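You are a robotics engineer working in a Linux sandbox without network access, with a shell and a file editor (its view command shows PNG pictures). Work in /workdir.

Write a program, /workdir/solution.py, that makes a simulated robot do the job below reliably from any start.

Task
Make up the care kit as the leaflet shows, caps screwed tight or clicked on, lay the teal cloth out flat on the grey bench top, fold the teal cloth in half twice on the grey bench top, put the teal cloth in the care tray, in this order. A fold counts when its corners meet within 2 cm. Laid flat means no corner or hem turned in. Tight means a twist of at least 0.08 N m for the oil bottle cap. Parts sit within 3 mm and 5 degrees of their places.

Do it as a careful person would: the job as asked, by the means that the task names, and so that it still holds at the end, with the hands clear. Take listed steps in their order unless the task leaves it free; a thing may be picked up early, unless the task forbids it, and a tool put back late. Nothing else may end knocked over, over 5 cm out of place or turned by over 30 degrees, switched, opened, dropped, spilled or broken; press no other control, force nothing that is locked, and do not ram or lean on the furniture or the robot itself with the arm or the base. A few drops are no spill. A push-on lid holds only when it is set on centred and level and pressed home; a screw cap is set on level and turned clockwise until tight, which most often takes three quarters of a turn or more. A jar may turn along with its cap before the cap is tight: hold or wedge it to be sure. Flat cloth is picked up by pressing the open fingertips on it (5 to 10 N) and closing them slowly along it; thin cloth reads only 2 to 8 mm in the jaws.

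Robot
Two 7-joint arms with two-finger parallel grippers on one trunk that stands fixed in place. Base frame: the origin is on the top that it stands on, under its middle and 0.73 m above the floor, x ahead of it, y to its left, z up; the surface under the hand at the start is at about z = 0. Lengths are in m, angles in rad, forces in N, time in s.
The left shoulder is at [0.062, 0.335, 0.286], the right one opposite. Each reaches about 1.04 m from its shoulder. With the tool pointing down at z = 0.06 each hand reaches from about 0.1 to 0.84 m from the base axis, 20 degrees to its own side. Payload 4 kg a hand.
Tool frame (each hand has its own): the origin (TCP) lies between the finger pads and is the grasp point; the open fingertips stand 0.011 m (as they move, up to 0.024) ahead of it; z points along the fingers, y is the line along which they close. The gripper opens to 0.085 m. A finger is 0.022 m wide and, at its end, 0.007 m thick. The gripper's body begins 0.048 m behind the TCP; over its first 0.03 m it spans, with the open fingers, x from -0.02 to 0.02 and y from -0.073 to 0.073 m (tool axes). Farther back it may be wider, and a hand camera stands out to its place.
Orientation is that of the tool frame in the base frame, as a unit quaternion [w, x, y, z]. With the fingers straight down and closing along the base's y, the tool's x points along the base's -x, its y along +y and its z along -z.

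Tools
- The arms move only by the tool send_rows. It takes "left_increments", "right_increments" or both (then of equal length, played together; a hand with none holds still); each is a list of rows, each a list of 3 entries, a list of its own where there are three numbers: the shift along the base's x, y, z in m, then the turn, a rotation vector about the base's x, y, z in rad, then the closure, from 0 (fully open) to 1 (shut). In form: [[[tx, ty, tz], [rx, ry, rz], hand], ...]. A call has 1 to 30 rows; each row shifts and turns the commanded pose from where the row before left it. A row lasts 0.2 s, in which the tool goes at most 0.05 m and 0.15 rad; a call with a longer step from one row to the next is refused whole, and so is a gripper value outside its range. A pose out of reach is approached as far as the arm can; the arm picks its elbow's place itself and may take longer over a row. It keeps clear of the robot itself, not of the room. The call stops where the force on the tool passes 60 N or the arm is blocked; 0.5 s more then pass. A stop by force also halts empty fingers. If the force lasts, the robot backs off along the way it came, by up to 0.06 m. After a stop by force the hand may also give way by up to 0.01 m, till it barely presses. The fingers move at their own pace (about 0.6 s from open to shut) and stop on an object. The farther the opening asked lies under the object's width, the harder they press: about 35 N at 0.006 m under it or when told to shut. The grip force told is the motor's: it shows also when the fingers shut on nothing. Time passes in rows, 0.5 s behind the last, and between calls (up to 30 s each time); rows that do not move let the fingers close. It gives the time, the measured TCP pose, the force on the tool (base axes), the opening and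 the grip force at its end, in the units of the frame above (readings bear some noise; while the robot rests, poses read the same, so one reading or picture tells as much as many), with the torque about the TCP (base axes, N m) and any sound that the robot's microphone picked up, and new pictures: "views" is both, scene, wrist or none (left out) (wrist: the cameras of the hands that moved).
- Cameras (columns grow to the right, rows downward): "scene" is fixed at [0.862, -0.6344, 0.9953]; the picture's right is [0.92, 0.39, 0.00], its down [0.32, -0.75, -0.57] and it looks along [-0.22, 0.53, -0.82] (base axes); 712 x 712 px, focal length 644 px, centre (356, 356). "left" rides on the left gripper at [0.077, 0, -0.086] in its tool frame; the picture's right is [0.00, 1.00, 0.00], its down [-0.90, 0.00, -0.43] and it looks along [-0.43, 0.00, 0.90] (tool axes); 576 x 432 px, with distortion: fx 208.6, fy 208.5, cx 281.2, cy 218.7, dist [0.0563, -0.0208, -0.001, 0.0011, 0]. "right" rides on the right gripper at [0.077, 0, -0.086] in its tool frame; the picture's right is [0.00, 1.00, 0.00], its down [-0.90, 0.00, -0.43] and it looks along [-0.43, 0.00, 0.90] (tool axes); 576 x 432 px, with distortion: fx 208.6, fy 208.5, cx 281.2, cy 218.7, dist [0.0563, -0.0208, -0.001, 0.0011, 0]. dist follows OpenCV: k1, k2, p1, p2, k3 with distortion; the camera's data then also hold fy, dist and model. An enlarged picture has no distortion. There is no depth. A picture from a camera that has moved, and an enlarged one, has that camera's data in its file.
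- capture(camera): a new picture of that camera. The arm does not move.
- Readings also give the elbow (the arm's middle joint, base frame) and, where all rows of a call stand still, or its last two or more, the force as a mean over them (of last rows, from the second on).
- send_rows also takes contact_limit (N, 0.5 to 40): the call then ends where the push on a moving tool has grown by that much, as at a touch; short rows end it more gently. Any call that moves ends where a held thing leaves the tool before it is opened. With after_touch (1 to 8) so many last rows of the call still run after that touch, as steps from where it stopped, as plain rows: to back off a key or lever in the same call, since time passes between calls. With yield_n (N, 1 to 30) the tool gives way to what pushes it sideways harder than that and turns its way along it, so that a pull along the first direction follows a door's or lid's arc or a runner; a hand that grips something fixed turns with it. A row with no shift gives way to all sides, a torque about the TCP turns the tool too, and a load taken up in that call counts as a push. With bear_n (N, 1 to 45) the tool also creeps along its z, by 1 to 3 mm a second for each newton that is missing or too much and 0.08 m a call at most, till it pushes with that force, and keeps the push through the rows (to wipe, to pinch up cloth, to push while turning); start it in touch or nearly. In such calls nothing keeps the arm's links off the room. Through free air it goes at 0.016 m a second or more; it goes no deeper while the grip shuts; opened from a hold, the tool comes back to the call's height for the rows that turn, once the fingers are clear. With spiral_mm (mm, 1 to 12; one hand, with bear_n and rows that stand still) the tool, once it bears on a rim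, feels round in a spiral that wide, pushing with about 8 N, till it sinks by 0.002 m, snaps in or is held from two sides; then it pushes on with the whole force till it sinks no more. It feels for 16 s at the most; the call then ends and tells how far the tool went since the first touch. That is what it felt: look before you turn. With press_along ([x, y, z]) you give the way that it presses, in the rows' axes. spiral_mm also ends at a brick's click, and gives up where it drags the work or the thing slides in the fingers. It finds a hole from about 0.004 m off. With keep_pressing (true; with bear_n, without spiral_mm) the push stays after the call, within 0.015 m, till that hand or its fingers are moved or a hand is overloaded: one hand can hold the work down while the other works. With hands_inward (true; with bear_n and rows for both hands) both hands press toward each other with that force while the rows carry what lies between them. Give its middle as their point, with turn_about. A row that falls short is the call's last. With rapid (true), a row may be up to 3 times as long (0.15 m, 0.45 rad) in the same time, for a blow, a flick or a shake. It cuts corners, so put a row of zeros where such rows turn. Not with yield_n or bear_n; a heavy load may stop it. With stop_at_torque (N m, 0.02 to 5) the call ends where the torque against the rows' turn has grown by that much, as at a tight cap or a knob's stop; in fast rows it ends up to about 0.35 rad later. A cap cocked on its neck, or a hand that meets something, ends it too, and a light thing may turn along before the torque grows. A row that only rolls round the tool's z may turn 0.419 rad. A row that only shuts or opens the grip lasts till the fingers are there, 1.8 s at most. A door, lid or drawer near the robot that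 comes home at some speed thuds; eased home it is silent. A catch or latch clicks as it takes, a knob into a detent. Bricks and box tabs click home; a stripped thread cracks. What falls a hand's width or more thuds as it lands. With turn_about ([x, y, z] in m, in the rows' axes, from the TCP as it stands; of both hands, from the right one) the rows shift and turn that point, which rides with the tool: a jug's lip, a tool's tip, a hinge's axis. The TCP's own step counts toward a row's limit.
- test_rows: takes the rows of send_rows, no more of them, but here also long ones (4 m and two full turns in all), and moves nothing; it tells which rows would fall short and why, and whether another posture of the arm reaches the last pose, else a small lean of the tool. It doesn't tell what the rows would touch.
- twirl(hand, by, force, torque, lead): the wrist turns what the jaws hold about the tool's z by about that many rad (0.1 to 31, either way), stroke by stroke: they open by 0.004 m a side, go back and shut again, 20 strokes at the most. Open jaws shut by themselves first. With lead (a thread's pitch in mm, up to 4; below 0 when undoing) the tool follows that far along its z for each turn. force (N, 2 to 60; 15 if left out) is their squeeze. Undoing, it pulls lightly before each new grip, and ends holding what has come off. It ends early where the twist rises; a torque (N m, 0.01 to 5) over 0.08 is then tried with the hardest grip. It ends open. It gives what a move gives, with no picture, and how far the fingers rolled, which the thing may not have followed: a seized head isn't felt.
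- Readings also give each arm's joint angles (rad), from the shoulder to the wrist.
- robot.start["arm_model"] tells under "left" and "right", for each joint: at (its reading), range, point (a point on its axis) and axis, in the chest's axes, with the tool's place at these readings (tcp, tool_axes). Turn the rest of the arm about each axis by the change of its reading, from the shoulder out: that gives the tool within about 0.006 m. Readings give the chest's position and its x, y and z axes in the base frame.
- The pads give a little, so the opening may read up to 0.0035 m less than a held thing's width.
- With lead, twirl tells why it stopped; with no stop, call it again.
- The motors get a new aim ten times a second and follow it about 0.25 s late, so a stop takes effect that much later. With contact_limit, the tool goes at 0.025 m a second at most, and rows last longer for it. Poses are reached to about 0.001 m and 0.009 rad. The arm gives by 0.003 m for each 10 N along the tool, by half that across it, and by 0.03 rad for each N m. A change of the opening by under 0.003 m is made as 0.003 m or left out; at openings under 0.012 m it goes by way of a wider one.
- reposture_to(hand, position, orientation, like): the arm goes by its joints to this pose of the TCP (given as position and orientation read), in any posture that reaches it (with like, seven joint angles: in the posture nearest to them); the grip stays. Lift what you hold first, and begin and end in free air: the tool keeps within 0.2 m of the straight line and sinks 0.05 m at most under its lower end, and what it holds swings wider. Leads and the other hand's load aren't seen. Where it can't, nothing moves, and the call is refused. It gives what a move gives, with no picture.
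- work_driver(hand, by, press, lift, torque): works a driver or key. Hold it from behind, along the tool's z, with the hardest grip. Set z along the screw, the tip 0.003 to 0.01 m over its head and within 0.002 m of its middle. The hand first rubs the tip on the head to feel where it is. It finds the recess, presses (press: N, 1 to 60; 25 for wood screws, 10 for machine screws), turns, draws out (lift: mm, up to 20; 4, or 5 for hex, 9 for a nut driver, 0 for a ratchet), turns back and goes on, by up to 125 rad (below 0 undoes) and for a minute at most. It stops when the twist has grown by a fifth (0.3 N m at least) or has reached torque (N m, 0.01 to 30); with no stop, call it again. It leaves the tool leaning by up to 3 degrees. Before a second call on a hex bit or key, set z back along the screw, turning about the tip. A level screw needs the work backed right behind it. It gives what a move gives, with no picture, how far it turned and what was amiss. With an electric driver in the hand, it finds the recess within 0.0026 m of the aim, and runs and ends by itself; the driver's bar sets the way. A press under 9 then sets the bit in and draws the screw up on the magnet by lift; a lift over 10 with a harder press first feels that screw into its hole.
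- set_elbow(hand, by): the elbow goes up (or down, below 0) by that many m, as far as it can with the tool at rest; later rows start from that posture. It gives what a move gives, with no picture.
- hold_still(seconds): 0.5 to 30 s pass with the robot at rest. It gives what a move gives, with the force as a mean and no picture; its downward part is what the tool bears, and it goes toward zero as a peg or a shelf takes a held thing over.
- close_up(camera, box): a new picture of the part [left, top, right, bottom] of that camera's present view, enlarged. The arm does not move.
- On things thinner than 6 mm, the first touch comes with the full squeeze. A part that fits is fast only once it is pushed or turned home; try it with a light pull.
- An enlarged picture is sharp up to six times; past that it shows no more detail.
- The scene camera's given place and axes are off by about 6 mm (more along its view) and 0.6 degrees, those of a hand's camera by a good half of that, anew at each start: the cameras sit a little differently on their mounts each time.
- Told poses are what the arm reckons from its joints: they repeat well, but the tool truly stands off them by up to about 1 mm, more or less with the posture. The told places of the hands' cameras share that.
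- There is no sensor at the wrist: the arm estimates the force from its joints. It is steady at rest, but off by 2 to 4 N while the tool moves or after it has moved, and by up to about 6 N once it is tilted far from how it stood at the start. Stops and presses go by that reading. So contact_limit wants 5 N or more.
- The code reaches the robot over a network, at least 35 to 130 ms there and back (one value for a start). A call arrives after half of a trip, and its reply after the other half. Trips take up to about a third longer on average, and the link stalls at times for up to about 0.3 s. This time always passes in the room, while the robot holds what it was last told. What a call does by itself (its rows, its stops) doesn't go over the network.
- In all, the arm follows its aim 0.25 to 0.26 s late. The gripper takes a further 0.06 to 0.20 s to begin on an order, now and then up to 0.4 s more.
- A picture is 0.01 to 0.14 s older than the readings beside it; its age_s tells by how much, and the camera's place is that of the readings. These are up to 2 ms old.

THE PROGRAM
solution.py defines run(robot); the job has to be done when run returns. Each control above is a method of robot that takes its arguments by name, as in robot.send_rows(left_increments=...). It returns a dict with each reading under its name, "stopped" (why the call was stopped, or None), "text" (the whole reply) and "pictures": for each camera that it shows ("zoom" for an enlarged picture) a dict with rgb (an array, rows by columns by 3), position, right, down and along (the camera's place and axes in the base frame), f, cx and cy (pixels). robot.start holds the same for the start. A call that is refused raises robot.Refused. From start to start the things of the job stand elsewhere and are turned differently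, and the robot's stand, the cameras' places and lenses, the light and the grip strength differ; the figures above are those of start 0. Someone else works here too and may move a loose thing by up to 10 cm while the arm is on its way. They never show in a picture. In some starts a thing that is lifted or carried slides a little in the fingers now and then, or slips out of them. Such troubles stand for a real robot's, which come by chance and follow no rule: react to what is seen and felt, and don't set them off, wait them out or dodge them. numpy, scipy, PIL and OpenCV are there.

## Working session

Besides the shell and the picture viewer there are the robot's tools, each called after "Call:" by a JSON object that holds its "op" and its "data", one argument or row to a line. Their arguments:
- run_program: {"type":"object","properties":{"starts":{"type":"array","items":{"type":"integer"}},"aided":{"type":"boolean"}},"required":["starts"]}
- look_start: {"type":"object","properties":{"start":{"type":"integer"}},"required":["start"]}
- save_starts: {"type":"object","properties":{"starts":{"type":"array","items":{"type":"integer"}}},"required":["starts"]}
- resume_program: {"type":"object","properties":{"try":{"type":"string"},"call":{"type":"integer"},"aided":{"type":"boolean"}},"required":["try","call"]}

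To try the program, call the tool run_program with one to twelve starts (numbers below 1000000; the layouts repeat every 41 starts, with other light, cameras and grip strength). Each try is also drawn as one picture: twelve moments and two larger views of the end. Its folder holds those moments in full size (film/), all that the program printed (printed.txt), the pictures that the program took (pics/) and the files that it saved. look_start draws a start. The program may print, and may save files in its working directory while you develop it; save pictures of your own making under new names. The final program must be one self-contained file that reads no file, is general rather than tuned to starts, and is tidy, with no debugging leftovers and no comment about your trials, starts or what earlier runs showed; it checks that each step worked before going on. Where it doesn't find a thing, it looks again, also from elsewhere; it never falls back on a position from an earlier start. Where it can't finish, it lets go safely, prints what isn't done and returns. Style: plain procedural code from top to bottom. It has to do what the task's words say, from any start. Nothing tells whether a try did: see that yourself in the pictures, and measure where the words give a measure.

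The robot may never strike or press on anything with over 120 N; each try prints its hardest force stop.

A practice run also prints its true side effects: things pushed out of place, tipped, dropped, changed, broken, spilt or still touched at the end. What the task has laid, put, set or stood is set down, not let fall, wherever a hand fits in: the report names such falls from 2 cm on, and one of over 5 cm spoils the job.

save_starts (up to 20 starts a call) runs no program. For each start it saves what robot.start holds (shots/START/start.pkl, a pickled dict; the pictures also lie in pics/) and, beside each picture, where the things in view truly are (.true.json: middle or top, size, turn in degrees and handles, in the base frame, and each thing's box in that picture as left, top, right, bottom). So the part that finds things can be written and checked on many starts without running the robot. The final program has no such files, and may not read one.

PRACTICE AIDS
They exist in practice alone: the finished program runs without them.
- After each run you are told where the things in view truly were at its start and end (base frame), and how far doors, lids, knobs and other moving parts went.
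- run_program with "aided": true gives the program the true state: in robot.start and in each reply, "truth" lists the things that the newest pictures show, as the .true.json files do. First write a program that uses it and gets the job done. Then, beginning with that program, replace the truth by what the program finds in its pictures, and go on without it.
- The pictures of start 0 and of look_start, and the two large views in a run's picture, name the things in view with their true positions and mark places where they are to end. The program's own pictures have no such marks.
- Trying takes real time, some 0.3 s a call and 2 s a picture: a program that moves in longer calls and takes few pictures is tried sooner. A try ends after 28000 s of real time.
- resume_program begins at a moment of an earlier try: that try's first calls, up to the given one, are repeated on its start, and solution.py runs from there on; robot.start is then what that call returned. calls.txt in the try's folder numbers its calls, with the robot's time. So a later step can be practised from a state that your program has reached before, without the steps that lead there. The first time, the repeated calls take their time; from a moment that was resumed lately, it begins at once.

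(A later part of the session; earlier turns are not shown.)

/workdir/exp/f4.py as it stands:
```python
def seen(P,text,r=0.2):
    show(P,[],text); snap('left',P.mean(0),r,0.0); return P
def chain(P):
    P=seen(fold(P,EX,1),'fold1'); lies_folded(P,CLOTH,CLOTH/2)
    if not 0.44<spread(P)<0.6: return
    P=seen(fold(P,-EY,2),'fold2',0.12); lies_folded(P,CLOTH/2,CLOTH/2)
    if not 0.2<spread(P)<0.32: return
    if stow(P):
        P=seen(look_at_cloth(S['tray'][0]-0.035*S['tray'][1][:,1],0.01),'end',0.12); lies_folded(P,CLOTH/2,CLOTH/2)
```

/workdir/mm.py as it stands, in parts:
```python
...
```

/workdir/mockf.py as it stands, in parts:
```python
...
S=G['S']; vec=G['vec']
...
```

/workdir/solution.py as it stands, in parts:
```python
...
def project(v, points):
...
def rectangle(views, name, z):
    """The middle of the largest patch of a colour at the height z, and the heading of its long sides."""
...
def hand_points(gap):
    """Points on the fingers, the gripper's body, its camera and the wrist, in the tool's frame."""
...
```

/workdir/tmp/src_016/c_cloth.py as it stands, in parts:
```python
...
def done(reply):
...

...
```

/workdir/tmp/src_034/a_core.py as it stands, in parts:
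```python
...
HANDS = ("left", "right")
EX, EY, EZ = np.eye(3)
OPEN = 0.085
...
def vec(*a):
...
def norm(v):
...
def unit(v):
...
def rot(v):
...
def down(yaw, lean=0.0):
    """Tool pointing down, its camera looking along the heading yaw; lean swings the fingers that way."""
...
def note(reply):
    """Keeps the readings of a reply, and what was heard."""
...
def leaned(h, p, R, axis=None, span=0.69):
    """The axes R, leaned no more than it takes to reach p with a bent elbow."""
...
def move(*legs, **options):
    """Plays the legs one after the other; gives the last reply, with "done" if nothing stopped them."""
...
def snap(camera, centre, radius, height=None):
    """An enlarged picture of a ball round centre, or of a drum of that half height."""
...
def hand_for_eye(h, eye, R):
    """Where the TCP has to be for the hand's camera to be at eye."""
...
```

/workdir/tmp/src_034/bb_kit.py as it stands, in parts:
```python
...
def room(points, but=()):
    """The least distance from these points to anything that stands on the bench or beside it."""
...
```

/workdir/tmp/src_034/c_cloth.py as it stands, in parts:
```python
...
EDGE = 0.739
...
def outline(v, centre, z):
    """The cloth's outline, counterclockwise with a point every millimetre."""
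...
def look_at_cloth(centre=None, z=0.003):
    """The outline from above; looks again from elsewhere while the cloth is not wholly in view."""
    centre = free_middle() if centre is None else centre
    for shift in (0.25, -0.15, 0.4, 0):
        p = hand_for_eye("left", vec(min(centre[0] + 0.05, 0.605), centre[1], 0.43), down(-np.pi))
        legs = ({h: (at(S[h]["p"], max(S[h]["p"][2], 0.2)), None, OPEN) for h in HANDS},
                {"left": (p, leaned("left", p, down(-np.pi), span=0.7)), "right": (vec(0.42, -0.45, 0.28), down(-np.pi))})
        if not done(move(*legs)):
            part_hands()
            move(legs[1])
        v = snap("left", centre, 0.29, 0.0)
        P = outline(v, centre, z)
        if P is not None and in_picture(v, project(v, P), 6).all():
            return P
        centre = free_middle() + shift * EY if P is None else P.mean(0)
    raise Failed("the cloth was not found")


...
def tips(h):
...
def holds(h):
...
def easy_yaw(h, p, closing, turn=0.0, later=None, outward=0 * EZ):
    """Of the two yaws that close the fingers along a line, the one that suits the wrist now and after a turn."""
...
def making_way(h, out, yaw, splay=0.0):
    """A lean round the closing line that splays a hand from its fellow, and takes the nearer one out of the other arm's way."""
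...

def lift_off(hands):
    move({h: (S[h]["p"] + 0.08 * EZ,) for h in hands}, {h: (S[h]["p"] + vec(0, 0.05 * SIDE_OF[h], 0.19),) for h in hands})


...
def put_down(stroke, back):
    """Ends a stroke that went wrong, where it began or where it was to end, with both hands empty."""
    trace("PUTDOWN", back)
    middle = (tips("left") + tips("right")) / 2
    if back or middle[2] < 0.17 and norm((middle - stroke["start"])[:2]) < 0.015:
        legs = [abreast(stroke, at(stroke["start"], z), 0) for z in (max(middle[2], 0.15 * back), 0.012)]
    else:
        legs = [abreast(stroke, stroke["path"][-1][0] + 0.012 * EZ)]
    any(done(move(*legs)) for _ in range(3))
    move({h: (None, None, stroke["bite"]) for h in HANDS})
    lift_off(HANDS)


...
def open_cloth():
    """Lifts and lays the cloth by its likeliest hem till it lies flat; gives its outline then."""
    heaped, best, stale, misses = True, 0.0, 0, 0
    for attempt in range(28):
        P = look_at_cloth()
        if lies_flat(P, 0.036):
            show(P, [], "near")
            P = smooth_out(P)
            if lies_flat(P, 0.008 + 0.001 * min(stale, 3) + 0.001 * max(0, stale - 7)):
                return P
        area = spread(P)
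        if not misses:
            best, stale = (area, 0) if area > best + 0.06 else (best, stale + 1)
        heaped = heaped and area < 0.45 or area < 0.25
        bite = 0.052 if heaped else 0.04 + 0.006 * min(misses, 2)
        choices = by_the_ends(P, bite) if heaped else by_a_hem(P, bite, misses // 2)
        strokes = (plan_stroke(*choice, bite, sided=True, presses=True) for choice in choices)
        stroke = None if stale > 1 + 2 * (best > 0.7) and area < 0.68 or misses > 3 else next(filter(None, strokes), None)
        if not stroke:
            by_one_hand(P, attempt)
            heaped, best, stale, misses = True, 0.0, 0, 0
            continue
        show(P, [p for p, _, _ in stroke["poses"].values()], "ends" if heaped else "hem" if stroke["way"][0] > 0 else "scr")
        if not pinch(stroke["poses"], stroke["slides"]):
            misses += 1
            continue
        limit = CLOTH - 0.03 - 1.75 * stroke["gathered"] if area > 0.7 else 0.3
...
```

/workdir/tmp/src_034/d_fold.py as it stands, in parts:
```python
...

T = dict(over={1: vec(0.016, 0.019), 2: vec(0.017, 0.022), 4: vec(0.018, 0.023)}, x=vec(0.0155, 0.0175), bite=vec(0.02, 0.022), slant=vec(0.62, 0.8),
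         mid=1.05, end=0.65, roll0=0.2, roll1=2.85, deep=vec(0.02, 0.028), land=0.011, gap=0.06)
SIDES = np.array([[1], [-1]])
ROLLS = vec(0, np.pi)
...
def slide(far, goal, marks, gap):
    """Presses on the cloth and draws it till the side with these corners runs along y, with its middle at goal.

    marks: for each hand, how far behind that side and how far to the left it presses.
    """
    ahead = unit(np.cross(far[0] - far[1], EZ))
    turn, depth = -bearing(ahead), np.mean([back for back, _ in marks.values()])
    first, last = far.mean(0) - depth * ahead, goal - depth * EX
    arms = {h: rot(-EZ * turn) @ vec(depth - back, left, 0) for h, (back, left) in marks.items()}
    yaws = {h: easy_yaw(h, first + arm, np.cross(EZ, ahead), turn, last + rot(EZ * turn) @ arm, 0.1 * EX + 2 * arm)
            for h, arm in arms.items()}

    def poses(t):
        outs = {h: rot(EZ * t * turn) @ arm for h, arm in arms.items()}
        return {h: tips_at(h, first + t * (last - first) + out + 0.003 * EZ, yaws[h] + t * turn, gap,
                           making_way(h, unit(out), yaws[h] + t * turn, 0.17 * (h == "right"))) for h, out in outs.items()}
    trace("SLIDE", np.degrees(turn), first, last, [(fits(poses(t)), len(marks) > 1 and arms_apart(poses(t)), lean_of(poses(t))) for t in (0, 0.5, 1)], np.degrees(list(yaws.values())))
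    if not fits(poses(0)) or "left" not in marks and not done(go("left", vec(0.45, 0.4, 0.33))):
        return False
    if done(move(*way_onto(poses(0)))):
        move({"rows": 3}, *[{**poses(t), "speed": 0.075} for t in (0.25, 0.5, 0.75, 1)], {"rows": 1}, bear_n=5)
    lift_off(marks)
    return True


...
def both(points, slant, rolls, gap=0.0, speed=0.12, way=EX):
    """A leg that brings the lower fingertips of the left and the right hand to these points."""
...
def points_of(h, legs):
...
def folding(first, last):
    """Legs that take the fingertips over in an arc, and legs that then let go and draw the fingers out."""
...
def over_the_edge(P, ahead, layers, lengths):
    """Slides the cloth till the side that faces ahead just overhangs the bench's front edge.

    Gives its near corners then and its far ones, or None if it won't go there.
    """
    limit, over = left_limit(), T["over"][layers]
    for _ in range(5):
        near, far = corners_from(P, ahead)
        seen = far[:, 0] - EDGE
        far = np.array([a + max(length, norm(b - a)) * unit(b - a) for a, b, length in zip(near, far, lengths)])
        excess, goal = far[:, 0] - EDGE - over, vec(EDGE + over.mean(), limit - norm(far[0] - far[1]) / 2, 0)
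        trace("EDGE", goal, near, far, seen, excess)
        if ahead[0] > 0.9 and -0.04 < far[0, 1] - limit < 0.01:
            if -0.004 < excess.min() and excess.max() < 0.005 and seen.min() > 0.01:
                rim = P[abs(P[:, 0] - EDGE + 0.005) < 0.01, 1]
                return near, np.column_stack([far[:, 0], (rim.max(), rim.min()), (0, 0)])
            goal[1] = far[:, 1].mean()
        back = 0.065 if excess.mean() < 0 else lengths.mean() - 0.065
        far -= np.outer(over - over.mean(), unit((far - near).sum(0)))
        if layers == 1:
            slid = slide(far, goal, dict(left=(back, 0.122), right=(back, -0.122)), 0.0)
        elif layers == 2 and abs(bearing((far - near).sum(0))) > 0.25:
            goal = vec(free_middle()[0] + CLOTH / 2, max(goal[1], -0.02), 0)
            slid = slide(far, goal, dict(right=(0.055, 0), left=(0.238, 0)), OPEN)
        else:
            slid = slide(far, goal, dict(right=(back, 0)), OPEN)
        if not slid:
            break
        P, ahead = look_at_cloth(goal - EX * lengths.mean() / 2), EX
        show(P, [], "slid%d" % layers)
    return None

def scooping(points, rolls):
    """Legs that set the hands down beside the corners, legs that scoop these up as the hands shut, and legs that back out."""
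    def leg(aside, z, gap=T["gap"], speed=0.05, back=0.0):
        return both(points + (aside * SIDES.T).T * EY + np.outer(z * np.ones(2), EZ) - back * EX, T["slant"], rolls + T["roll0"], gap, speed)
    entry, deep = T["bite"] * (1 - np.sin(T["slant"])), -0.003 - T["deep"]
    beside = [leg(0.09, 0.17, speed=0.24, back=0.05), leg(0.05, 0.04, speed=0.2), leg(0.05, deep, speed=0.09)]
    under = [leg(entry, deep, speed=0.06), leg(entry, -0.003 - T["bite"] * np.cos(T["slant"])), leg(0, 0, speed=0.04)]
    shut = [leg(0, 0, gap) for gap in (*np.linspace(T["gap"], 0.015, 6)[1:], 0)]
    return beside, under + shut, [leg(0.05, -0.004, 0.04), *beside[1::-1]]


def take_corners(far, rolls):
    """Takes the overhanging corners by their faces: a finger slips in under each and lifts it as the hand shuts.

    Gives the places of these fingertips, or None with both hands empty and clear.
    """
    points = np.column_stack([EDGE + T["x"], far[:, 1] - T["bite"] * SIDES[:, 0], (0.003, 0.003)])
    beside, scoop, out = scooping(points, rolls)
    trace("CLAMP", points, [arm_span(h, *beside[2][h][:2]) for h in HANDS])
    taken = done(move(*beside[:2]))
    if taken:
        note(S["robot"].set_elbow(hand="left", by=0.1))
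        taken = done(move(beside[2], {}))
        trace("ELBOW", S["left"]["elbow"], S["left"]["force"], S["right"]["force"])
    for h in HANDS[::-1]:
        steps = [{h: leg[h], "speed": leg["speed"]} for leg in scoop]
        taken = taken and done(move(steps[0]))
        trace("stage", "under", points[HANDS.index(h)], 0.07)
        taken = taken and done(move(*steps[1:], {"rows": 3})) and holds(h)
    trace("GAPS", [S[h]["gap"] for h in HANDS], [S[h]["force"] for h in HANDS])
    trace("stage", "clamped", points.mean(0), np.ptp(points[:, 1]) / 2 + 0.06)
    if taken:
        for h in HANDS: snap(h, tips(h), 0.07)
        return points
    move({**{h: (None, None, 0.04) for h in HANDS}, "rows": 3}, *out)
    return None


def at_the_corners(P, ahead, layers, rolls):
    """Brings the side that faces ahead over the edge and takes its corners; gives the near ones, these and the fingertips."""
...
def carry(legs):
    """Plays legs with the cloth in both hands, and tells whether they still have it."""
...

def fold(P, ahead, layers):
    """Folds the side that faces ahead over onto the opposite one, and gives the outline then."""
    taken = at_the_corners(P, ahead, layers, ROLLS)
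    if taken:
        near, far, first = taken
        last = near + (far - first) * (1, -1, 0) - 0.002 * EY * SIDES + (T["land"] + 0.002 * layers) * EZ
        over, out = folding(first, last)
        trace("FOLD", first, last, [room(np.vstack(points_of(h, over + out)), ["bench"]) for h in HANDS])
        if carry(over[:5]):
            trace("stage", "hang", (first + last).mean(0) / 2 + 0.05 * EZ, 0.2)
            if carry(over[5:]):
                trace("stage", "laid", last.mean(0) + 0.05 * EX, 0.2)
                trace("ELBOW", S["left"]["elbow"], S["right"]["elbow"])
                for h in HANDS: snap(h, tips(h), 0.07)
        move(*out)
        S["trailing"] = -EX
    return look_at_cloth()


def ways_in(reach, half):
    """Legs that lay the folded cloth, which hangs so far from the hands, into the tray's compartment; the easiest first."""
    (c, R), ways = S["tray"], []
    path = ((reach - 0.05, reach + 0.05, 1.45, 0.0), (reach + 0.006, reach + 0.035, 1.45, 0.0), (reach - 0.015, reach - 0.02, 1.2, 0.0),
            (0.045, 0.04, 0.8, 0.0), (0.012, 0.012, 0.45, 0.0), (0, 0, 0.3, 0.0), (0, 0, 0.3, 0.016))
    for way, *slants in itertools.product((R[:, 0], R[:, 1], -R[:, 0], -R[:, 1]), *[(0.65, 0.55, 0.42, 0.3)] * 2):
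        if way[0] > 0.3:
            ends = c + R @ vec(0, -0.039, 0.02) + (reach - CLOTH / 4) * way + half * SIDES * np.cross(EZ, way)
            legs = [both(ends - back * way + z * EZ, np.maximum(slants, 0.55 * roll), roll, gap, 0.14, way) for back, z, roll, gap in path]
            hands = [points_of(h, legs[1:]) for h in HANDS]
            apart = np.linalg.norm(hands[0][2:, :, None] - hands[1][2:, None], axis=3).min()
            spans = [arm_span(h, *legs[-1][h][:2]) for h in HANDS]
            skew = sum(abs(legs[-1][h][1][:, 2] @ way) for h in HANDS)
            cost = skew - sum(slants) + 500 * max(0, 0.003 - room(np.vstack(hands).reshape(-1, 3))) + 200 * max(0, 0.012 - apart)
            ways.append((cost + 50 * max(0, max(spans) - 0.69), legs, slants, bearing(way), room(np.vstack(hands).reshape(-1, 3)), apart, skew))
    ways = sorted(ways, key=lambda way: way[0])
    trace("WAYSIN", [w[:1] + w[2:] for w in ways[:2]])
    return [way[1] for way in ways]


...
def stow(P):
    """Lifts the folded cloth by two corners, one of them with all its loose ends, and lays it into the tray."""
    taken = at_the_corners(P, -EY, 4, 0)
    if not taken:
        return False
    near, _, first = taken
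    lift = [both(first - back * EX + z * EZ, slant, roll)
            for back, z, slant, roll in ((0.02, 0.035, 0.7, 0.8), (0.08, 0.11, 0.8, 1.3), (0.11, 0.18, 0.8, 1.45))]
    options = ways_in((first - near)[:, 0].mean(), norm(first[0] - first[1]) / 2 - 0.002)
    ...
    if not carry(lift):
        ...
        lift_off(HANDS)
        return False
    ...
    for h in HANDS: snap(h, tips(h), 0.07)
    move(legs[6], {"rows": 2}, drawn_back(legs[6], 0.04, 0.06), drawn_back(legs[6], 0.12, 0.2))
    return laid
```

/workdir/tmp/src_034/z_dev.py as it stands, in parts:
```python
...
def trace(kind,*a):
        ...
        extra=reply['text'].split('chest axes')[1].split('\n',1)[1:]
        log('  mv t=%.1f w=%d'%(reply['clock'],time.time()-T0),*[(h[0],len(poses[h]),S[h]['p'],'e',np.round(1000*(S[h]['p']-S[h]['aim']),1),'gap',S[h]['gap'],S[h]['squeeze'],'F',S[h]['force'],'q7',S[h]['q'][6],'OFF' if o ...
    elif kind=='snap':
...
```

```bash
cd /workdir && cat tmp/el.py | head -60; grep -n "def room" -A28 src/bb_kit.py; grep -n "def hand_points" -A14 src/bb_kit.py; grep -n "def by_joints" -A22 src/bb_kit.py
```

```text
import sys; sys.path.insert(0,'/workdir')
import numpy as np
exec(open('/workdir/solution.py').read())
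def pose(h,p,slant,roll,gap,lean):
    out = SIDE_OF[h] * EY
    z, up = -out * np.sin(slant) - EZ * np.cos(slant), EZ * np.sin(slant) - out * np.cos(slant)
    x = EX * np.cos(roll) + up * np.sin(roll)
    R = rot(-lean*EY) @ np.column_stack([x, np.cross(z, x), z])
    return p + np.sign(R[2, 1]) * R[:, 1] * gap / 2 - reach_of_tips(gap) * R[:, 2], R, gap
def elbow(p,R):
    s=vec(.0622,.3349,.286); w=p-.3095*R[:,2]; d=norm(w-s); u=(w-s)/d
    a=(d*d+.4208**2-.3144**2)/2/d; hh=np.sqrt(max(0,.4208**2-a*a)); n=unit(EZ-u*u[2]); e=s+a*u+hh*n
    v=unit(e-s); q=vec(.164,0,.265); q[1]=s[1]+v[1]/v[0]*(.164-s[0])
    f=(w-e)@R
    return d,e,norm(np.cross(q-s,v)),np.arctan2(f[1],f[0])
def dense(gap):
    y=gap/2+.0255; a=np.arccos((y-.0132)/.0666); z=-.0775+.0666*np.sin(a); tip=z+.051
    pts=[]
    def bar(p,q,r,w):
        for t in np.linspace(0,1,25):
            for b in np.arange(12)*np.pi/6:
                c=vec(*p)+t*(vec(*q)-vec(*p))+r*vec(np.cos(b),np.sin(b))
                for x in (-w,w):
                    for s in (-1,1): pts.append((x,s*c[0],c[1]))
    bar((.0132,-.0775),(y,z),.006,.0195)
    bar((gap/2+.0035,tip-.0035),(gap/2+.0035,tip-.037),.0035,.011)
    bar((gap/2+.007,tip-.02),(y,z),.005,.0135)
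    return np.vstack([pts,hand_points(gap)[78:]])
def clear(p,R,g,E=.736): return off_box(p+dense(g)@R.T,0*EZ,np.eye(3),(0,-1,-.03),(E,1,0)).min()
print('032_3',clear(*pose('left',vec(.757,.037,-.034),.85,.05,OPEN,.175)),elbow(*pose('left',vec(.757,.037,-.034),.85,.05,OPEN,.175)[:2]))
print('031 .756 s1.0',clear(*pose('left',vec(.756,.037,-.038),1.0,.3,OPEN,.08)),'.763 .7',clear(*pose('left',vec(.763,.037,-.045),.7,.2,OPEN,.08)))
for x,slant,lean,roll,z in [(.7535,.65,.2,-.12,-.018),(.7535,.65,.2,0,-.018),(.7535,.65,.15,-.1,-.018),(.7535,.6,.15,-.1,-.02),(.7535,.7,.15,-.1,-.016),(.7535,.7,.15,-.25,-.016),(.7535,.7,.15,-.25,-.02),(.755,.7,.15,-.25,-.02),(.755,.65,.2,-.3,-.02),(.755,.65,.2,-.12,-.02),(.755,.65,.2,-.12,-.024),(.755,.65,.25,-.15,-.02),(.755,.55,.2,-.12,-.024)]:
    o=[]
    for y in (.037,-.07):
        p,R,g=pose('left',vec(x,y,z),slant,roll,OPEN,lean); d,e,c,q=elbow(p,R); o.append('span %.3f clear %.4f q7 %.2f'%(d,c,q))
    print(x,slant,lean,roll,z,o,'edge L %.4f R %.4f shut %.4f'%(clear(p,R,g),clear(*pose('right',vec(x,-.2,z),slant,roll+np.pi,OPEN,lean)),clear(*pose('right',vec(x,-.2,.003),slant,roll+np.pi,0,lean))))
29:def room(points, but=()):
30-    """The least distance from these points to anything that stands on the bench or beside it."""
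31-    level = np.eye(3)
32-    boxes = [(0 * EZ, level, (0, 0.4, 0), (0.367, 0.77, 0.062)), (0 * EZ, level, (0, 0.42, 0), (0.345, 0.75, 0.13)),
33-             (vec(0.358, 0, 0), rot(-0.63 * EY), (-0.1, -0.11, 0), (0, 0.38, 0.34)),
34-             (0 * EZ, level, (0.69, 0.65, 0.28), (0.9, 0.9, 0.34))]
35-    if "board" in S and "board" not in but:
36-        boxes.append((*S["board"], (-0.125, -0.065, 0), (0.125, 0.065, 0.008)))
37-    if "tray" not in but:
38-        boxes += [(*S["tray"], low / 1000, high / 1000) for low, high in (
39-            (vec(-99, 59, 0), vec(99, 135, 24.4)), (vec(-99, -135, 0), vec(99, 59, 6)), (vec(-99, -135, 0), vec(-93, 59, 30)),
40-            (vec(93, -135, 0), vec(99, 59, 30)), (vec(-99, -135, 0), vec(99, -129, 30)))]
41-    gaps = [off_box(points, *box).min() for box in boxes] + [points[..., 2].min() + 0.004 * ("bench" in but)]
42-    for name, (c, R) in S["things"].items():
43-        if name not in but:
44-            q, r = (points - c) @ R, RADIUS[name]
45-            if name != OIL:
46-                q = np.stack([np.hypot(q[..., 0], q[..., 1]), 0 * q[..., 0], q[..., 2]], -1)
47-            gaps.append(off_box(q, 0 * EZ, level, (-r, -r, 0), (r, r, HEIGHT[name])).min())
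48-    return min(gaps)
49-
50-
51-def strain(h, p, R):
52-    """0 for a pose that is easy to reach, 1 at the edge of the reach."""
53-    span = arm_span(h, p, R)
54-    return max(0, (span - 0.66) / 0.055, (0.36 - span) / 0.07) ** 2
55-
56-
57-def travel(p, R, gap=None):
10:def hand_points(gap):
11-    """Points on the fingers, the gripper's body, its camera and the wrist, in the tool's frame."""
12-    tip, half = reach_of_tips(gap), gap / 2
13-    fingers = [(x, s * (half + y), tip - back)
14-               for back, wide, thick in ((0, 0.011, 0.007), (0.012, 0.011, 0.012), (0.024, 0.011, 0.014), (0.036, 0.014, 0.024),
15-                                         (0.048, 0.02, 0.034))
16-               for x in (-wide, 0, wide) for y in (0, thick) for s in (-1, 1)]
17-    body = [(x, y, z) for x in (-0.02, 0.02) for y in np.linspace(-0.073, 0.073, 9) for z in (-0.048, -0.075)]
18-    camera = block((55, 80, 102), (-17, 17), (-73, -110)), block((50, 78), (-48, -16, 16, 48), (-130, -170))
19-    wrist = rings((-80, 43), (-130, 47), (-190, 48), (-250, 48), (-320, 60))[::4]
20-    return np.vstack([fingers, body, *camera, wrist])
21-
22-
23-def off_box(points, c, R, low, high):
24-    q = (points - c) @ R
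439:def by_joints(h):
440-    """Takes an arm by its joints to an easy posture on its own side."""
441-    x, y, z, w = Rotation.from_matrix(down(-np.pi)).as_quat()
442-    try:
443-        note(S["robot"].reposture_to(hand=h, position=[0.5, 0.42 * SIDE_OF[h], 0.33], orientation=[w, x, y, z],
444-                                     like=[0.4, 0.4, 0.5, 1.5, -0.2, 1.3, 0.3]))
445-    except S["robot"].Refused as refusal:
446-        trace("REFUSED", str(refusal))
447-    resync(h)
448-
449-
450-def ready_arms():
451-    move({h: (at(S[h]["p"], 0.33), None, OPEN) for h in HANDS}, {"right": (vec(0.45, -0.22, 0.33), down(-np.pi / 2))})
452-    if abs(S["left"]["q"][0] - 0.5) > 0.8 or S["left"]["q"][6] > 0:
453-        by_joints("left")
454-
455-
456-def make_kit():
457-    """Stands the containers in their pockets and closes them; each part counts once it is both felt and seen home."""
458-    calibrate_left()
459-    for _ in range(24):
460-        survey()
461-        todo = [name for name in (TIN, OIL, SOAP, OIL_CAP, SOAP_CAP, LID) if name not in S["placed"]]
```

```bash
cd /workdir && python3 mm.py 034 400 13:40-44 13:45,47,49,52,53 13:54-57 8:43,44,52,53,57
```

```text
(no output)
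```

View /workdir/tmp/m.png

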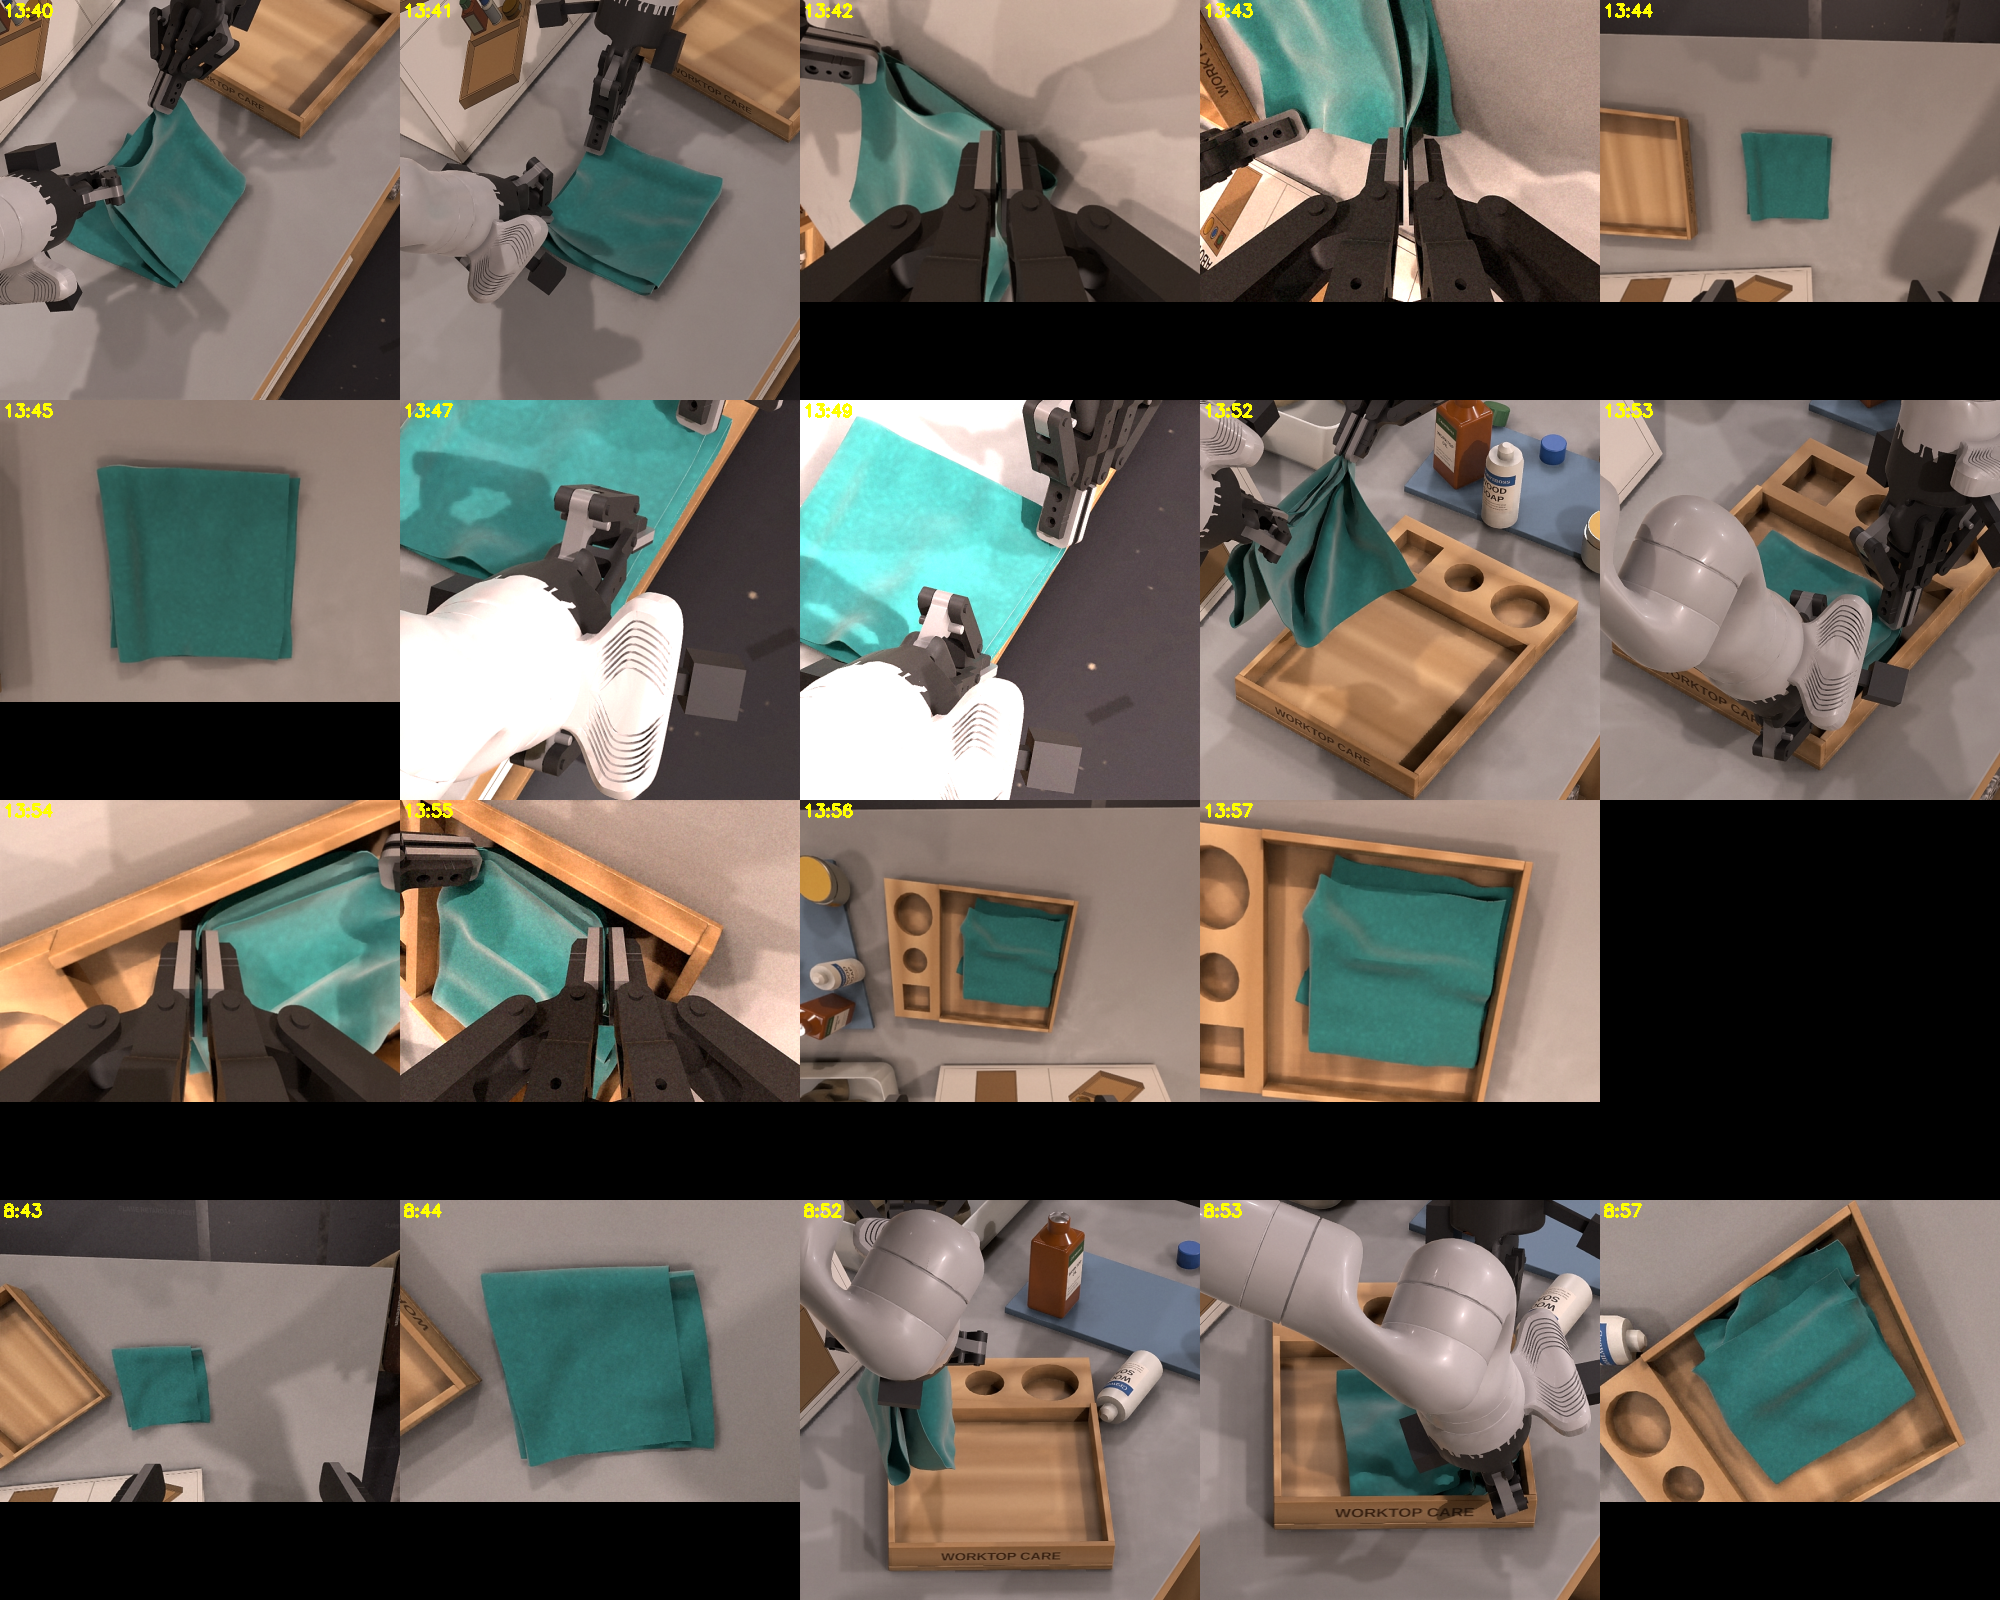

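```bash
cd /workdir && python3 - <<'E'
import re
p='src/d_fold.py'; s=open(p).read()
s=s.replace("4: vec(0.018, 0.023)}","4: vec(0.019, 0.027)}").replace("land=0.011, gap=0.06)","land=0.011, gap=0.06, short=0.009)")
s=s.replace("""    yaws = {h: easy_yaw(h, first + arm, np.cross(EZ, ahead), turn, last + rot(EZ * turn) @ arm, 0.1 * EX + 2 * arm)
            for h, arm in arms.items()}
""","""    closing = arms.get("left", np.cross(EZ, ahead))
    yaws = {h: easy_yaw(h, first + arm, closing, turn, last + rot(EZ * turn) @ arm, 0.1 * EX) for h, arm in arms.items()}
""")
s=s.replace("""making_way(h, unit(out), yaws[h] + t * turn, 0.17 * (h == "right")))""","""making_way(h, unit(out), yaws[h] + t * turn))""")
s=s.replace("""        seen = far[:, 0] - EDGE
        far = np.array([a + max(length, norm(b - a)) * unit(b - a) for a, b, length in zip(near, far, lengths)])
""","""        seen = far[:, 0] - EDGE
        far = np.array([b + np.clip(length - norm(b - a), 0, 0.014) * unit(b - a) for a, b, length in zip(near, far, lengths)])
""")
s=s.replace(" and excess.max() < 0.005 and seen.min() > 0.01:"," and excess.max() < 0.005:")
s=s.replace("dict(right=(0.055, 0), left=(0.238, 0)), OPEN)","dict(right=(0.055, 0), left=(0.238, 0)), 0.06)")
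s=s.replace("""    def leg(aside, z, gap=T["gap"], speed=0.05, back=0.0):
        return both(points + (aside * SIDES.T).T * EY + np.outer(z * np.ones(2), EZ) - back * EX, T["slant"], rolls + T["roll0"], gap, speed)
""","""    def leg(aside, z, gap=T["gap"], speed=0.05):
        return both(points + (aside * SIDES.T).T * EY + np.outer(z * np.ones(2), EZ), T["slant"], rolls + T["roll0"], gap, speed)
""")
s=s.replace("""    beside = [leg(0.09, 0.17, speed=0.24, back=0.05), leg(0.05, 0.04, speed=0.2), leg(0.05, deep, speed=0.09)]
""","""    beside = [both(points + vec(-0.06, 0, 0.18) + 0.1 * EY * SIDES, T["slant"], 1.25 * rolls + T["roll0"], T["gap"], 0.24),
              leg(0.05, 0.04, speed=0.2), leg(0.05, deep, speed=0.09)]
""")
old=s[s.index("def fold(P, ahead, layers):"):s.index("def ways_in")]
new='''def near_corners(near):
    """The corners that still lie on the bench, as the left hand sees them in the middle of a fold; the scoop draws them along."""
    P = outline(snap("left", near.mean(0), np.ptp(near[:, 1]) / 2 + 0.05, 0.0), near.mean(0), 0.003)
    if P is None:
        return near
    outs = (SIDES * EY - EX) / np.sqrt(2)
    seen = np.array([P[np.argmax(P @ out - (np.linalg.norm(P - p, axis=1) > 0.04))] + 0.002 * out for p, out in zip(near, outs)])
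    trace("NEAR", seen, seen - near)
    return np.where(np.linalg.norm(seen - near, axis=1, keepdims=True) < 0.025, seen, near)


def fold(P, ahead, layers):
    """Folds the side that faces ahead over onto the opposite one, and gives the outline then."""
    taken = at_the_corners(P, ahead, layers, ROLLS)
    if taken:
        near, far, first = taken
        offset = (far - first) * (1, -1, 0) + vec(T["short"], 0, T["land"] + 0.002 * layers) - 0.001 * EY * SIDES
        over, out = folding(first, near + offset)
        trace("FOLD", first, near + offset, [room(np.vstack(points_of(h, over + out)), ["bench"]) for h in HANDS])
        if carry(over[:4] + [{"rows": 2}]):
            near = near_corners(near)
            trace("stage", "hang", (first + near).mean(0) / 2 + 0.05 * EZ, 0.2)
            over, out = folding(first, near + offset)
            if carry(over[4:]):
                trace("stage", "laid", near.mean(0) + 0.05 * EX, 0.2)
        move(*out)
        S["trailing"] = -EX
    return look_at_cloth()


'''
s=s.replace(old,new)
s=s.replace("""        for h in HANDS: snap(h, tips(h), 0.07)
        return points""","""        return points""").replace("""        trace("stage", "under", points[HANDS.index(h)], 0.07)
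""","").replace("""        taken = taken and done(move(steps[0]))
        taken = taken and done(move(*steps[1:], {"rows": 3})) and holds(h)""","""        taken = taken and done(move(*steps, {"rows": 3})) and holds(h)""")
s=s.replace("""    for h in HANDS: snap(h, tips(h), 0.07)
    move(legs[6]""","""    move(legs[6]""")
open(p,'w').write(s)
p='src/c_cloth.py'; s=open(p).read()
s=s.replace("""        p = hand_for_eye("left", vec(min(centre[0] + 0.05, 0.605), centre[1], 0.43), down(-np.pi))
""","""        R = down(-np.pi, -0.08)
        p = hand_for_eye("left", vec(min(centre[0] + 0.02, 0.585), centre[1], 0.43), R)
""").replace("""leaned("left", p, down(-np.pi), span=0.7)), "right\"""","""leaned("left", p, R, span=0.7)), "right\"""")
s=s.replace("""    trace("PUTDOWN", back)
""","""    trace("PUTDOWN", back)
    raise_elbow()
""")
s=s.replace("""def lift_off(hands):""",'''def raise_elbow():
    """Keeps the left upper arm above the leaflet."""
    note(S["robot"].set_elbow(hand="left", by=0.15))


def lift_off(hands):''')
s=s.replace("0.001 * max(0, stale - 7)","0.0005 * max(0, attempt - 24)").replace("for attempt in range(28):","for attempt in range(40):")
s=s.replace("""        stroke = None if stale > 1 + 2 * (best > 0.7) and area < 0.68 or misses > 3 else next(filter(None, strokes), None)
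""","""        stuck = stale > (1 + 2 * (best > 0.7) if area < 0.68 else 5) or misses > 3
        stroke = None if stuck else next(filter(None, strokes), None)
""")
open(p,'w').write(s)
p='src/d_fold.py'; s=open(p).read()
s=s.replace("""note(S["robot"].set_elbow(hand="left", by=0.1))""","raise_elbow()")
open(p,'w').write(s)
p='src/z_dev.py'; s=open(p).read()
s=s.replace("""'q7',S[h]['q'][6],""","""'q7',S[h]['q'][6],'el',round(S[h]['elbow'][2],3),""")
open(p,'w').write(s)
E
./build.sh exp/f4.py exp/f5.py; cat mockf.py; for a in "90 .55 .29" "3 .51 .3" "31 .54 .22"; do python3 mockf.py $a | cut -c1-220; done
```

```text
2046 solution.py
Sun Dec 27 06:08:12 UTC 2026
import sys,os,glob,numpy as np,time
from mock import *
Mock.set_elbow=lambda s,**o: dict(s.r)
src=open('/workdir/solution.py').read()
os.makedirs('tmp/mock',exist_ok=True); os.system('rm -f tmp/mock/*'); os.chdir('tmp/mock')
G={}; exec(compile(src,'solution.py','exec'),G)
S=G['S']; vec=G['vec']
pics=[f for f in sorted(glob.glob('/workdir/runs/026_start7/v*.pkl')) if pickle.load(open(f,'rb'))['camera']!='scene'][7:]
robot=Mock(9,pics); G['dev_begin'](robot)
S['tray']=(vec(float(sys.argv[2]),float(sys.argv[3]),0),G['rot'](vec(0,0,float(sys.argv[1]))))
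S['things']={n:G['seat_of'](n) for n in G['NAMES']}
S['left']['white']=np.array([120,120,120.]); S['trailing']=G['EY']
v=G['snap']('left',vec(.5,0,0),.3,0.0); G['set_white']([v]); robot.k=0
S['sid']=7
for a in sys.argv[4:]: k,x=a.split('='); G['T'][k]=float(x)
t=time.time()
def rect(c,a,b,yaw):
    K=[c+G['rot'](vec(0,0,yaw))@vec(x*a/2,y*b/2,0) for x,y in((1,1),(-1,1),(-1,-1),(1,-1))]
    return np.vstack([np.linspace(p,q,int(np.linalg.norm(q-p)*1000),endpoint=False) for p,q in zip(K,K[1:]+K[:1])])
m=G['free_middle'](); EX,EY,EZ=np.eye(3); y=G['left_limit'](); print('left limit',y,'middle',m,time.time()-t)
G['TRUTH'].setdefault('teal cloth',dict(own_corners=[[.77,0,-.01]]*4,lies_open=1,top_z=0))
seq=[rect(vec(.61,y-.147,0),.293,.293,.01),rect(vec(.54,y-.147,0),.148,.293,.02),rect(vec(.546,y-.074,0),.293,.148,.02),rect(vec(.611,y-.074,0),.293,.148,.02),rect(vec(.54,y-.074,0),.148,.148,.02),rect(vec(.686,y-.074,0),.148,.148,.02),rect(vec(.58,.29,0),.148,.148,.02)]
look=G['look_at_cloth']
def fake(*a):
    look(); return seq.pop(0)
G['look_at_cloth']=fake
G['chain'](rect(m,.293,.293,0.05)); print(time.time()-t)
os.system('grep -E "^(SLIDE|CLAMP|FOLD |STOW|WAYSIN)" log.txt | cut -c1-300')
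SLIDE -2.2838 [0.6308, -0.0442, 0.0] [0.6915, -0.1279, 0.0] ((True 0.244 0.0) (True 0.244 0.0) (True 0.2494 0.1745)) [-177.7162, 182.2838]
CLAMP [[0.7545, 0.0008, 0.003], [0.7565, -0.2504, 0.003]] (0.6754 0.6957)
FOLD [[0.7545, 0.0008, 0.003], [0.7565, -0.2504, 0.003]] [[0.4715, -0.0016, 0.013], [0.4755, -0.2534, 0.013]] (0.0101 0.011)
SLIDE 90.7528 [0.5449, -0.1284, 0.0] [0.548, -0.02, 0.0] ((True 0.183 0.0) (True 0.1799 0.104) (True 0.172 0.3)) [179.2472, -180.7528]
SLIDE 0.7528 [0.6289, -0.0502, 0.0] [0.6935, -0.051, 0.0] ((True False 0.0) (True False 0.0) (True False 0.0698)) [179.2472]
CLAMP [[0.7545, 0.0027, 0.003], [0.7565, -0.1037, 0.003]] (0.6751 0.6946)
FOLD [[0.7545, 0.0027, 0.003], [0.7565, -0.1037, 0.003]] [[0.4735, -0.0026, 0.015], [0.4775, -0.1094, 0.015]] (0.0127 0.013)
SLIDE 91.8902 [0.5437, -0.0644, 0.0] [0.697, -0.0554, 0.0] ((True False 0.0) (True False 0.0) (True False 0.1047)) [88.1098]
CLAMP [[0.7545, 0.0012, 0.003], [0.7565, -0.1053, 0.003]] (0.6754 0.6947)
WAYSIN ((-0.4046 (0.55 0.65) 0.4646 0.0043 0.0343 0.4371) (-0.2746 (0.42 0.65) 0.4646 0.0043 0.0224 0.4371))
left limit 0.019999999999999997 middle [ 0.548      -0.04899561  0.        ] 0.06290864944458008
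2.93803334236145
SLIDE -2.2838 [0.6308, -0.0328, 0.0] [0.6915, -0.0979, 0.0] ((True 0.244 0.0) (True 0.244 0.0) (True 0.2465 0.1047)) [-177.7162, 182.2838]
CLAMP [[0.7545, 0.0308, 0.003], [0.7565, -0.2204, 0.003]] (0.6743 0.6947)
FOLD [[0.7545, 0.0308, 0.003], [0.7565, -0.2204, 0.003]] [[0.4715, 0.0284, 0.013], [0.4755, -0.2234, 0.013]] (0.011 0.011)
SLIDE 90.7528 [0.5449, -0.0984, 0.0] [0.548, -0.02, 0.0] ((True 0.183 0.0) (True 0.181 0.104) (True 0.172 0.3)) [179.2472, -180.7528]
SLIDE 0.7528 [0.6289, -0.0202, 0.0] [0.6935, -0.021, 0.0] ((True False 0.0) (True False 0.0349) (True False 0.1396)) [179.2472]
CLAMP [[0.7545, 0.0327, 0.003], [0.7565, -0.0737, 0.003]] (0.6741 0.6935)
FOLD [[0.7545, 0.0327, 0.003], [0.7565, -0.0737, 0.003]] [[0.4735, 0.0274, 0.015], [0.4775, -0.0794, 0.015]] (0.013 0.013)
SLIDE 91.8902 [0.5437, -0.0344, 0.0] [0.697, -0.0254, 0.0] ((True False 0.0) (True False 0.0) (True False 0.1396)) [268.1098]
CLAMP [[0.7545, 0.0312, 0.003], [0.7565, -0.0753, 0.003]] (0.6742 0.6936)
WAYSIN ((9.5467 (0.65 0.65) -0.1416 -0.0187 0.0568 0.0) (9.6467 (0.55 0.65) -0.1416 -0.0187 0.0462 0.0))
left limit 0.049999999999999996 middle [ 0.548      -0.03761987  0.        ] 0.06524133682250977
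2.3590331077575684
SLIDE -2.2838 [0.6308, -0.1287, 0.0] [0.6915, -0.1261, 0.0] ((True 0.244 0.0) (True 0.2451 0.0698) (True 0.2495 0.1745)) [-177.7162, 182.2838]
CLAMP [[0.7545, -0.0026, 0.003], [0.7565, -0.2538, 0.003]] (0.6728 0.6966)
FOLD [[0.7545, -0.0026, 0.003], [0.7565, -0.2538, 0.003]] [[0.4715, -0.0051, 0.013], [0.4755, -0.2569, 0.013]] (0.0043 0.011)
SLIDE 90.7528 [0.5449, -0.1319, 0.0] [0.548, -0.02, 0.0] ((True 0.183 0.0) (True 0.1797 0.104) (True 0.172 0.3)) [179.2472, -180.7528]
SLIDE 0.7528 [0.6289, -0.0537, 0.0] [0.6935, -0.0545, 0.0] ((True False 0.0) (True False 0.0) (True False 0.0698)) [179.2472]
CLAMP [[0.7545, -0.0008, 0.003], [0.7565, -0.1072, 0.003]] (0.6757 0.6948)
FOLD [[0.7545, -0.0008, 0.003], [0.7565, -0.1072, 0.003]] [[0.4735, -0.006, 0.015], [0.4775, -0.1128, 0.015]] (0.0044 0.013)
SLIDE 91.8902 [0.5437, -0.0679, 0.0] [0.697, -0.0589, 0.0] ((True False 0.0) (True False 0.0) (True False 0.0698)) [88.1098]
CLAMP [[0.7545, -0.0023, 0.003], [0.7565, -0.1087, 0.003]] (0.6728 0.6949)
WAYSIN ((-0.97 (0.42 0.55) -0.4159 0.0034 0.0228 0.0) (-0.85 (0.3 0.55) -0.4159 0.0065 0.0157 0.0))
left limit 0.016510054809404824 middle [ 0.548      -0.13348995  0.        ] 0.06047344207763672
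2.8175880908966064
```

```bash
cd /workdir && cat > tmp/vis.py <<'E'
import sys; sys.path.insert(0,'/workdir')
import numpy as np, pickle
exec(open('/workdir/solution.py').read())
def cam(p,R):
    C=np.column_stack([(0,1,0),(-.9,0,-.43),(-.43,0,.9)]); C=C/np.linalg.norm(C,axis=0)
    return dict(p=p+R@vec(.077,0,-.086),R=R@C,f=208.6,fy=208.5,cx=281.2,cy=218.7,dist=[0.0563,-0.0208,-0.001,0.0011,0])
for cx in (.548,.61,.69):
  for y in (.3,.0,-.1,-.2):
    R=down(-np.pi,-.08); p=hand_for_eye('left',vec(min(cx+.02,.585),y,.43),R); R=leaned('left',p,R,span=.7); v=cam(p,R)
    xs=np.arange(.2,1,.002); top=[max(x for x in xs if project(v,vec(x,y+d,0))[1]>4) for d in (-.15,0,.15)]
    t=[p+R@vec(.011,s*.046,.011) for s in (-1,1)]; sh=[v['p']+(q-v['p'])*v['p'][2]/(v['p'][2]-q[2]) for q in t]
    print(cx,y,'lean %.2f'%np.arccos(-R[2,2]),'top',np.round(top,3),'tips',np.round(sh,3)[:,:2].tolist())
img=np.zeros((432*2,576*3,3),np.uint8)
for r,(yl,yr) in enumerate(((.04,-.21),(.03,-.075))):
  first=np.array([[.7545,yl,.003],[.7565,yr,.003]]); near=np.array([[.465,yl+.02,.003],[.465,yr-.022,.003]])
  over,out=folding(first,first-vec(.282,0,-.01))
  for c,k in enumerate((2,3,4)):
    p,R,g=over[k]['left']; v=cam(p,R); im=img[432*r:432*r+432,576*c:576*c+576]
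    hp=hand_points(0)[:78]
    for q in project(v,p+hp@R.T): cv2.circle(im,tuple(q.astype(int)),2,(255,255,255),-1)
    p2,R2,_=over[k]['right']
    for q in project(v,p2+hand_points(0)@R2.T): cv2.circle(im,tuple(np.clip(q,-999,999).astype(int)),1,(120,120,255),-1)
    for a,b in ((near[0],near[1]),(near[0],near[0]+.1*EX),(near[1],near[1]+.1*EX)):
        for q in project(v,np.linspace(a,b,60)): cv2.circle(im,tuple(q.astype(int)),1,(0,255,0),-1)
    cv2.rectangle(im,(0,0),(575,431),(90,90,90))
Image.fromarray(img).save('/workdir/tmp/m.png')
E
python3 tmp/vis.py
```

```text
0.548 0.3 lean 0.08 top [0.756 0.756 0.756] tips [[0.323, 0.494], [0.323, 0.106]]
0.548 0.0 lean 0.08 top [0.756 0.756 0.756] tips [[0.323, 0.194], [0.323, -0.194]]
0.548 -0.1 lean 0.08 top [0.756 0.756 0.756] tips [[0.323, 0.094], [0.323, -0.294]]
0.548 -0.2 lean 0.30 top [0.846 0.83  0.814] tips [[0.399, -0.087], [0.366, -0.469]]
0.61 0.3 lean 0.08 top [0.772 0.774 0.772] tips [[0.34, 0.494], [0.34, 0.106]]
0.61 0.0 lean 0.08 top [0.772 0.774 0.772] tips [[0.34, 0.194], [0.34, -0.194]]
0.61 -0.1 lean 0.11 top [0.786 0.784 0.782] tips [[0.354, 0.082], [0.349, -0.302]]
0.61 -0.2 lean 0.34 top [0.88  0.862 0.842] tips [[0.426, -0.096], [0.391, -0.479]]
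0.69 0.3 lean 0.08 top [0.772 0.774 0.772] tips [[0.34, 0.494], [0.34, 0.106]]
0.69 0.0 lean 0.08 top [0.772 0.774 0.772] tips [[0.34, 0.194], [0.34, -0.194]]
0.69 -0.1 lean 0.11 top [0.786 0.784 0.782] tips [[0.354, 0.082], [0.349, -0.302]]
0.69 -0.2 lean 0.34 top [0.88  0.862 0.842] tips [[0.426, -0.096], [0.391, -0.479]]
```

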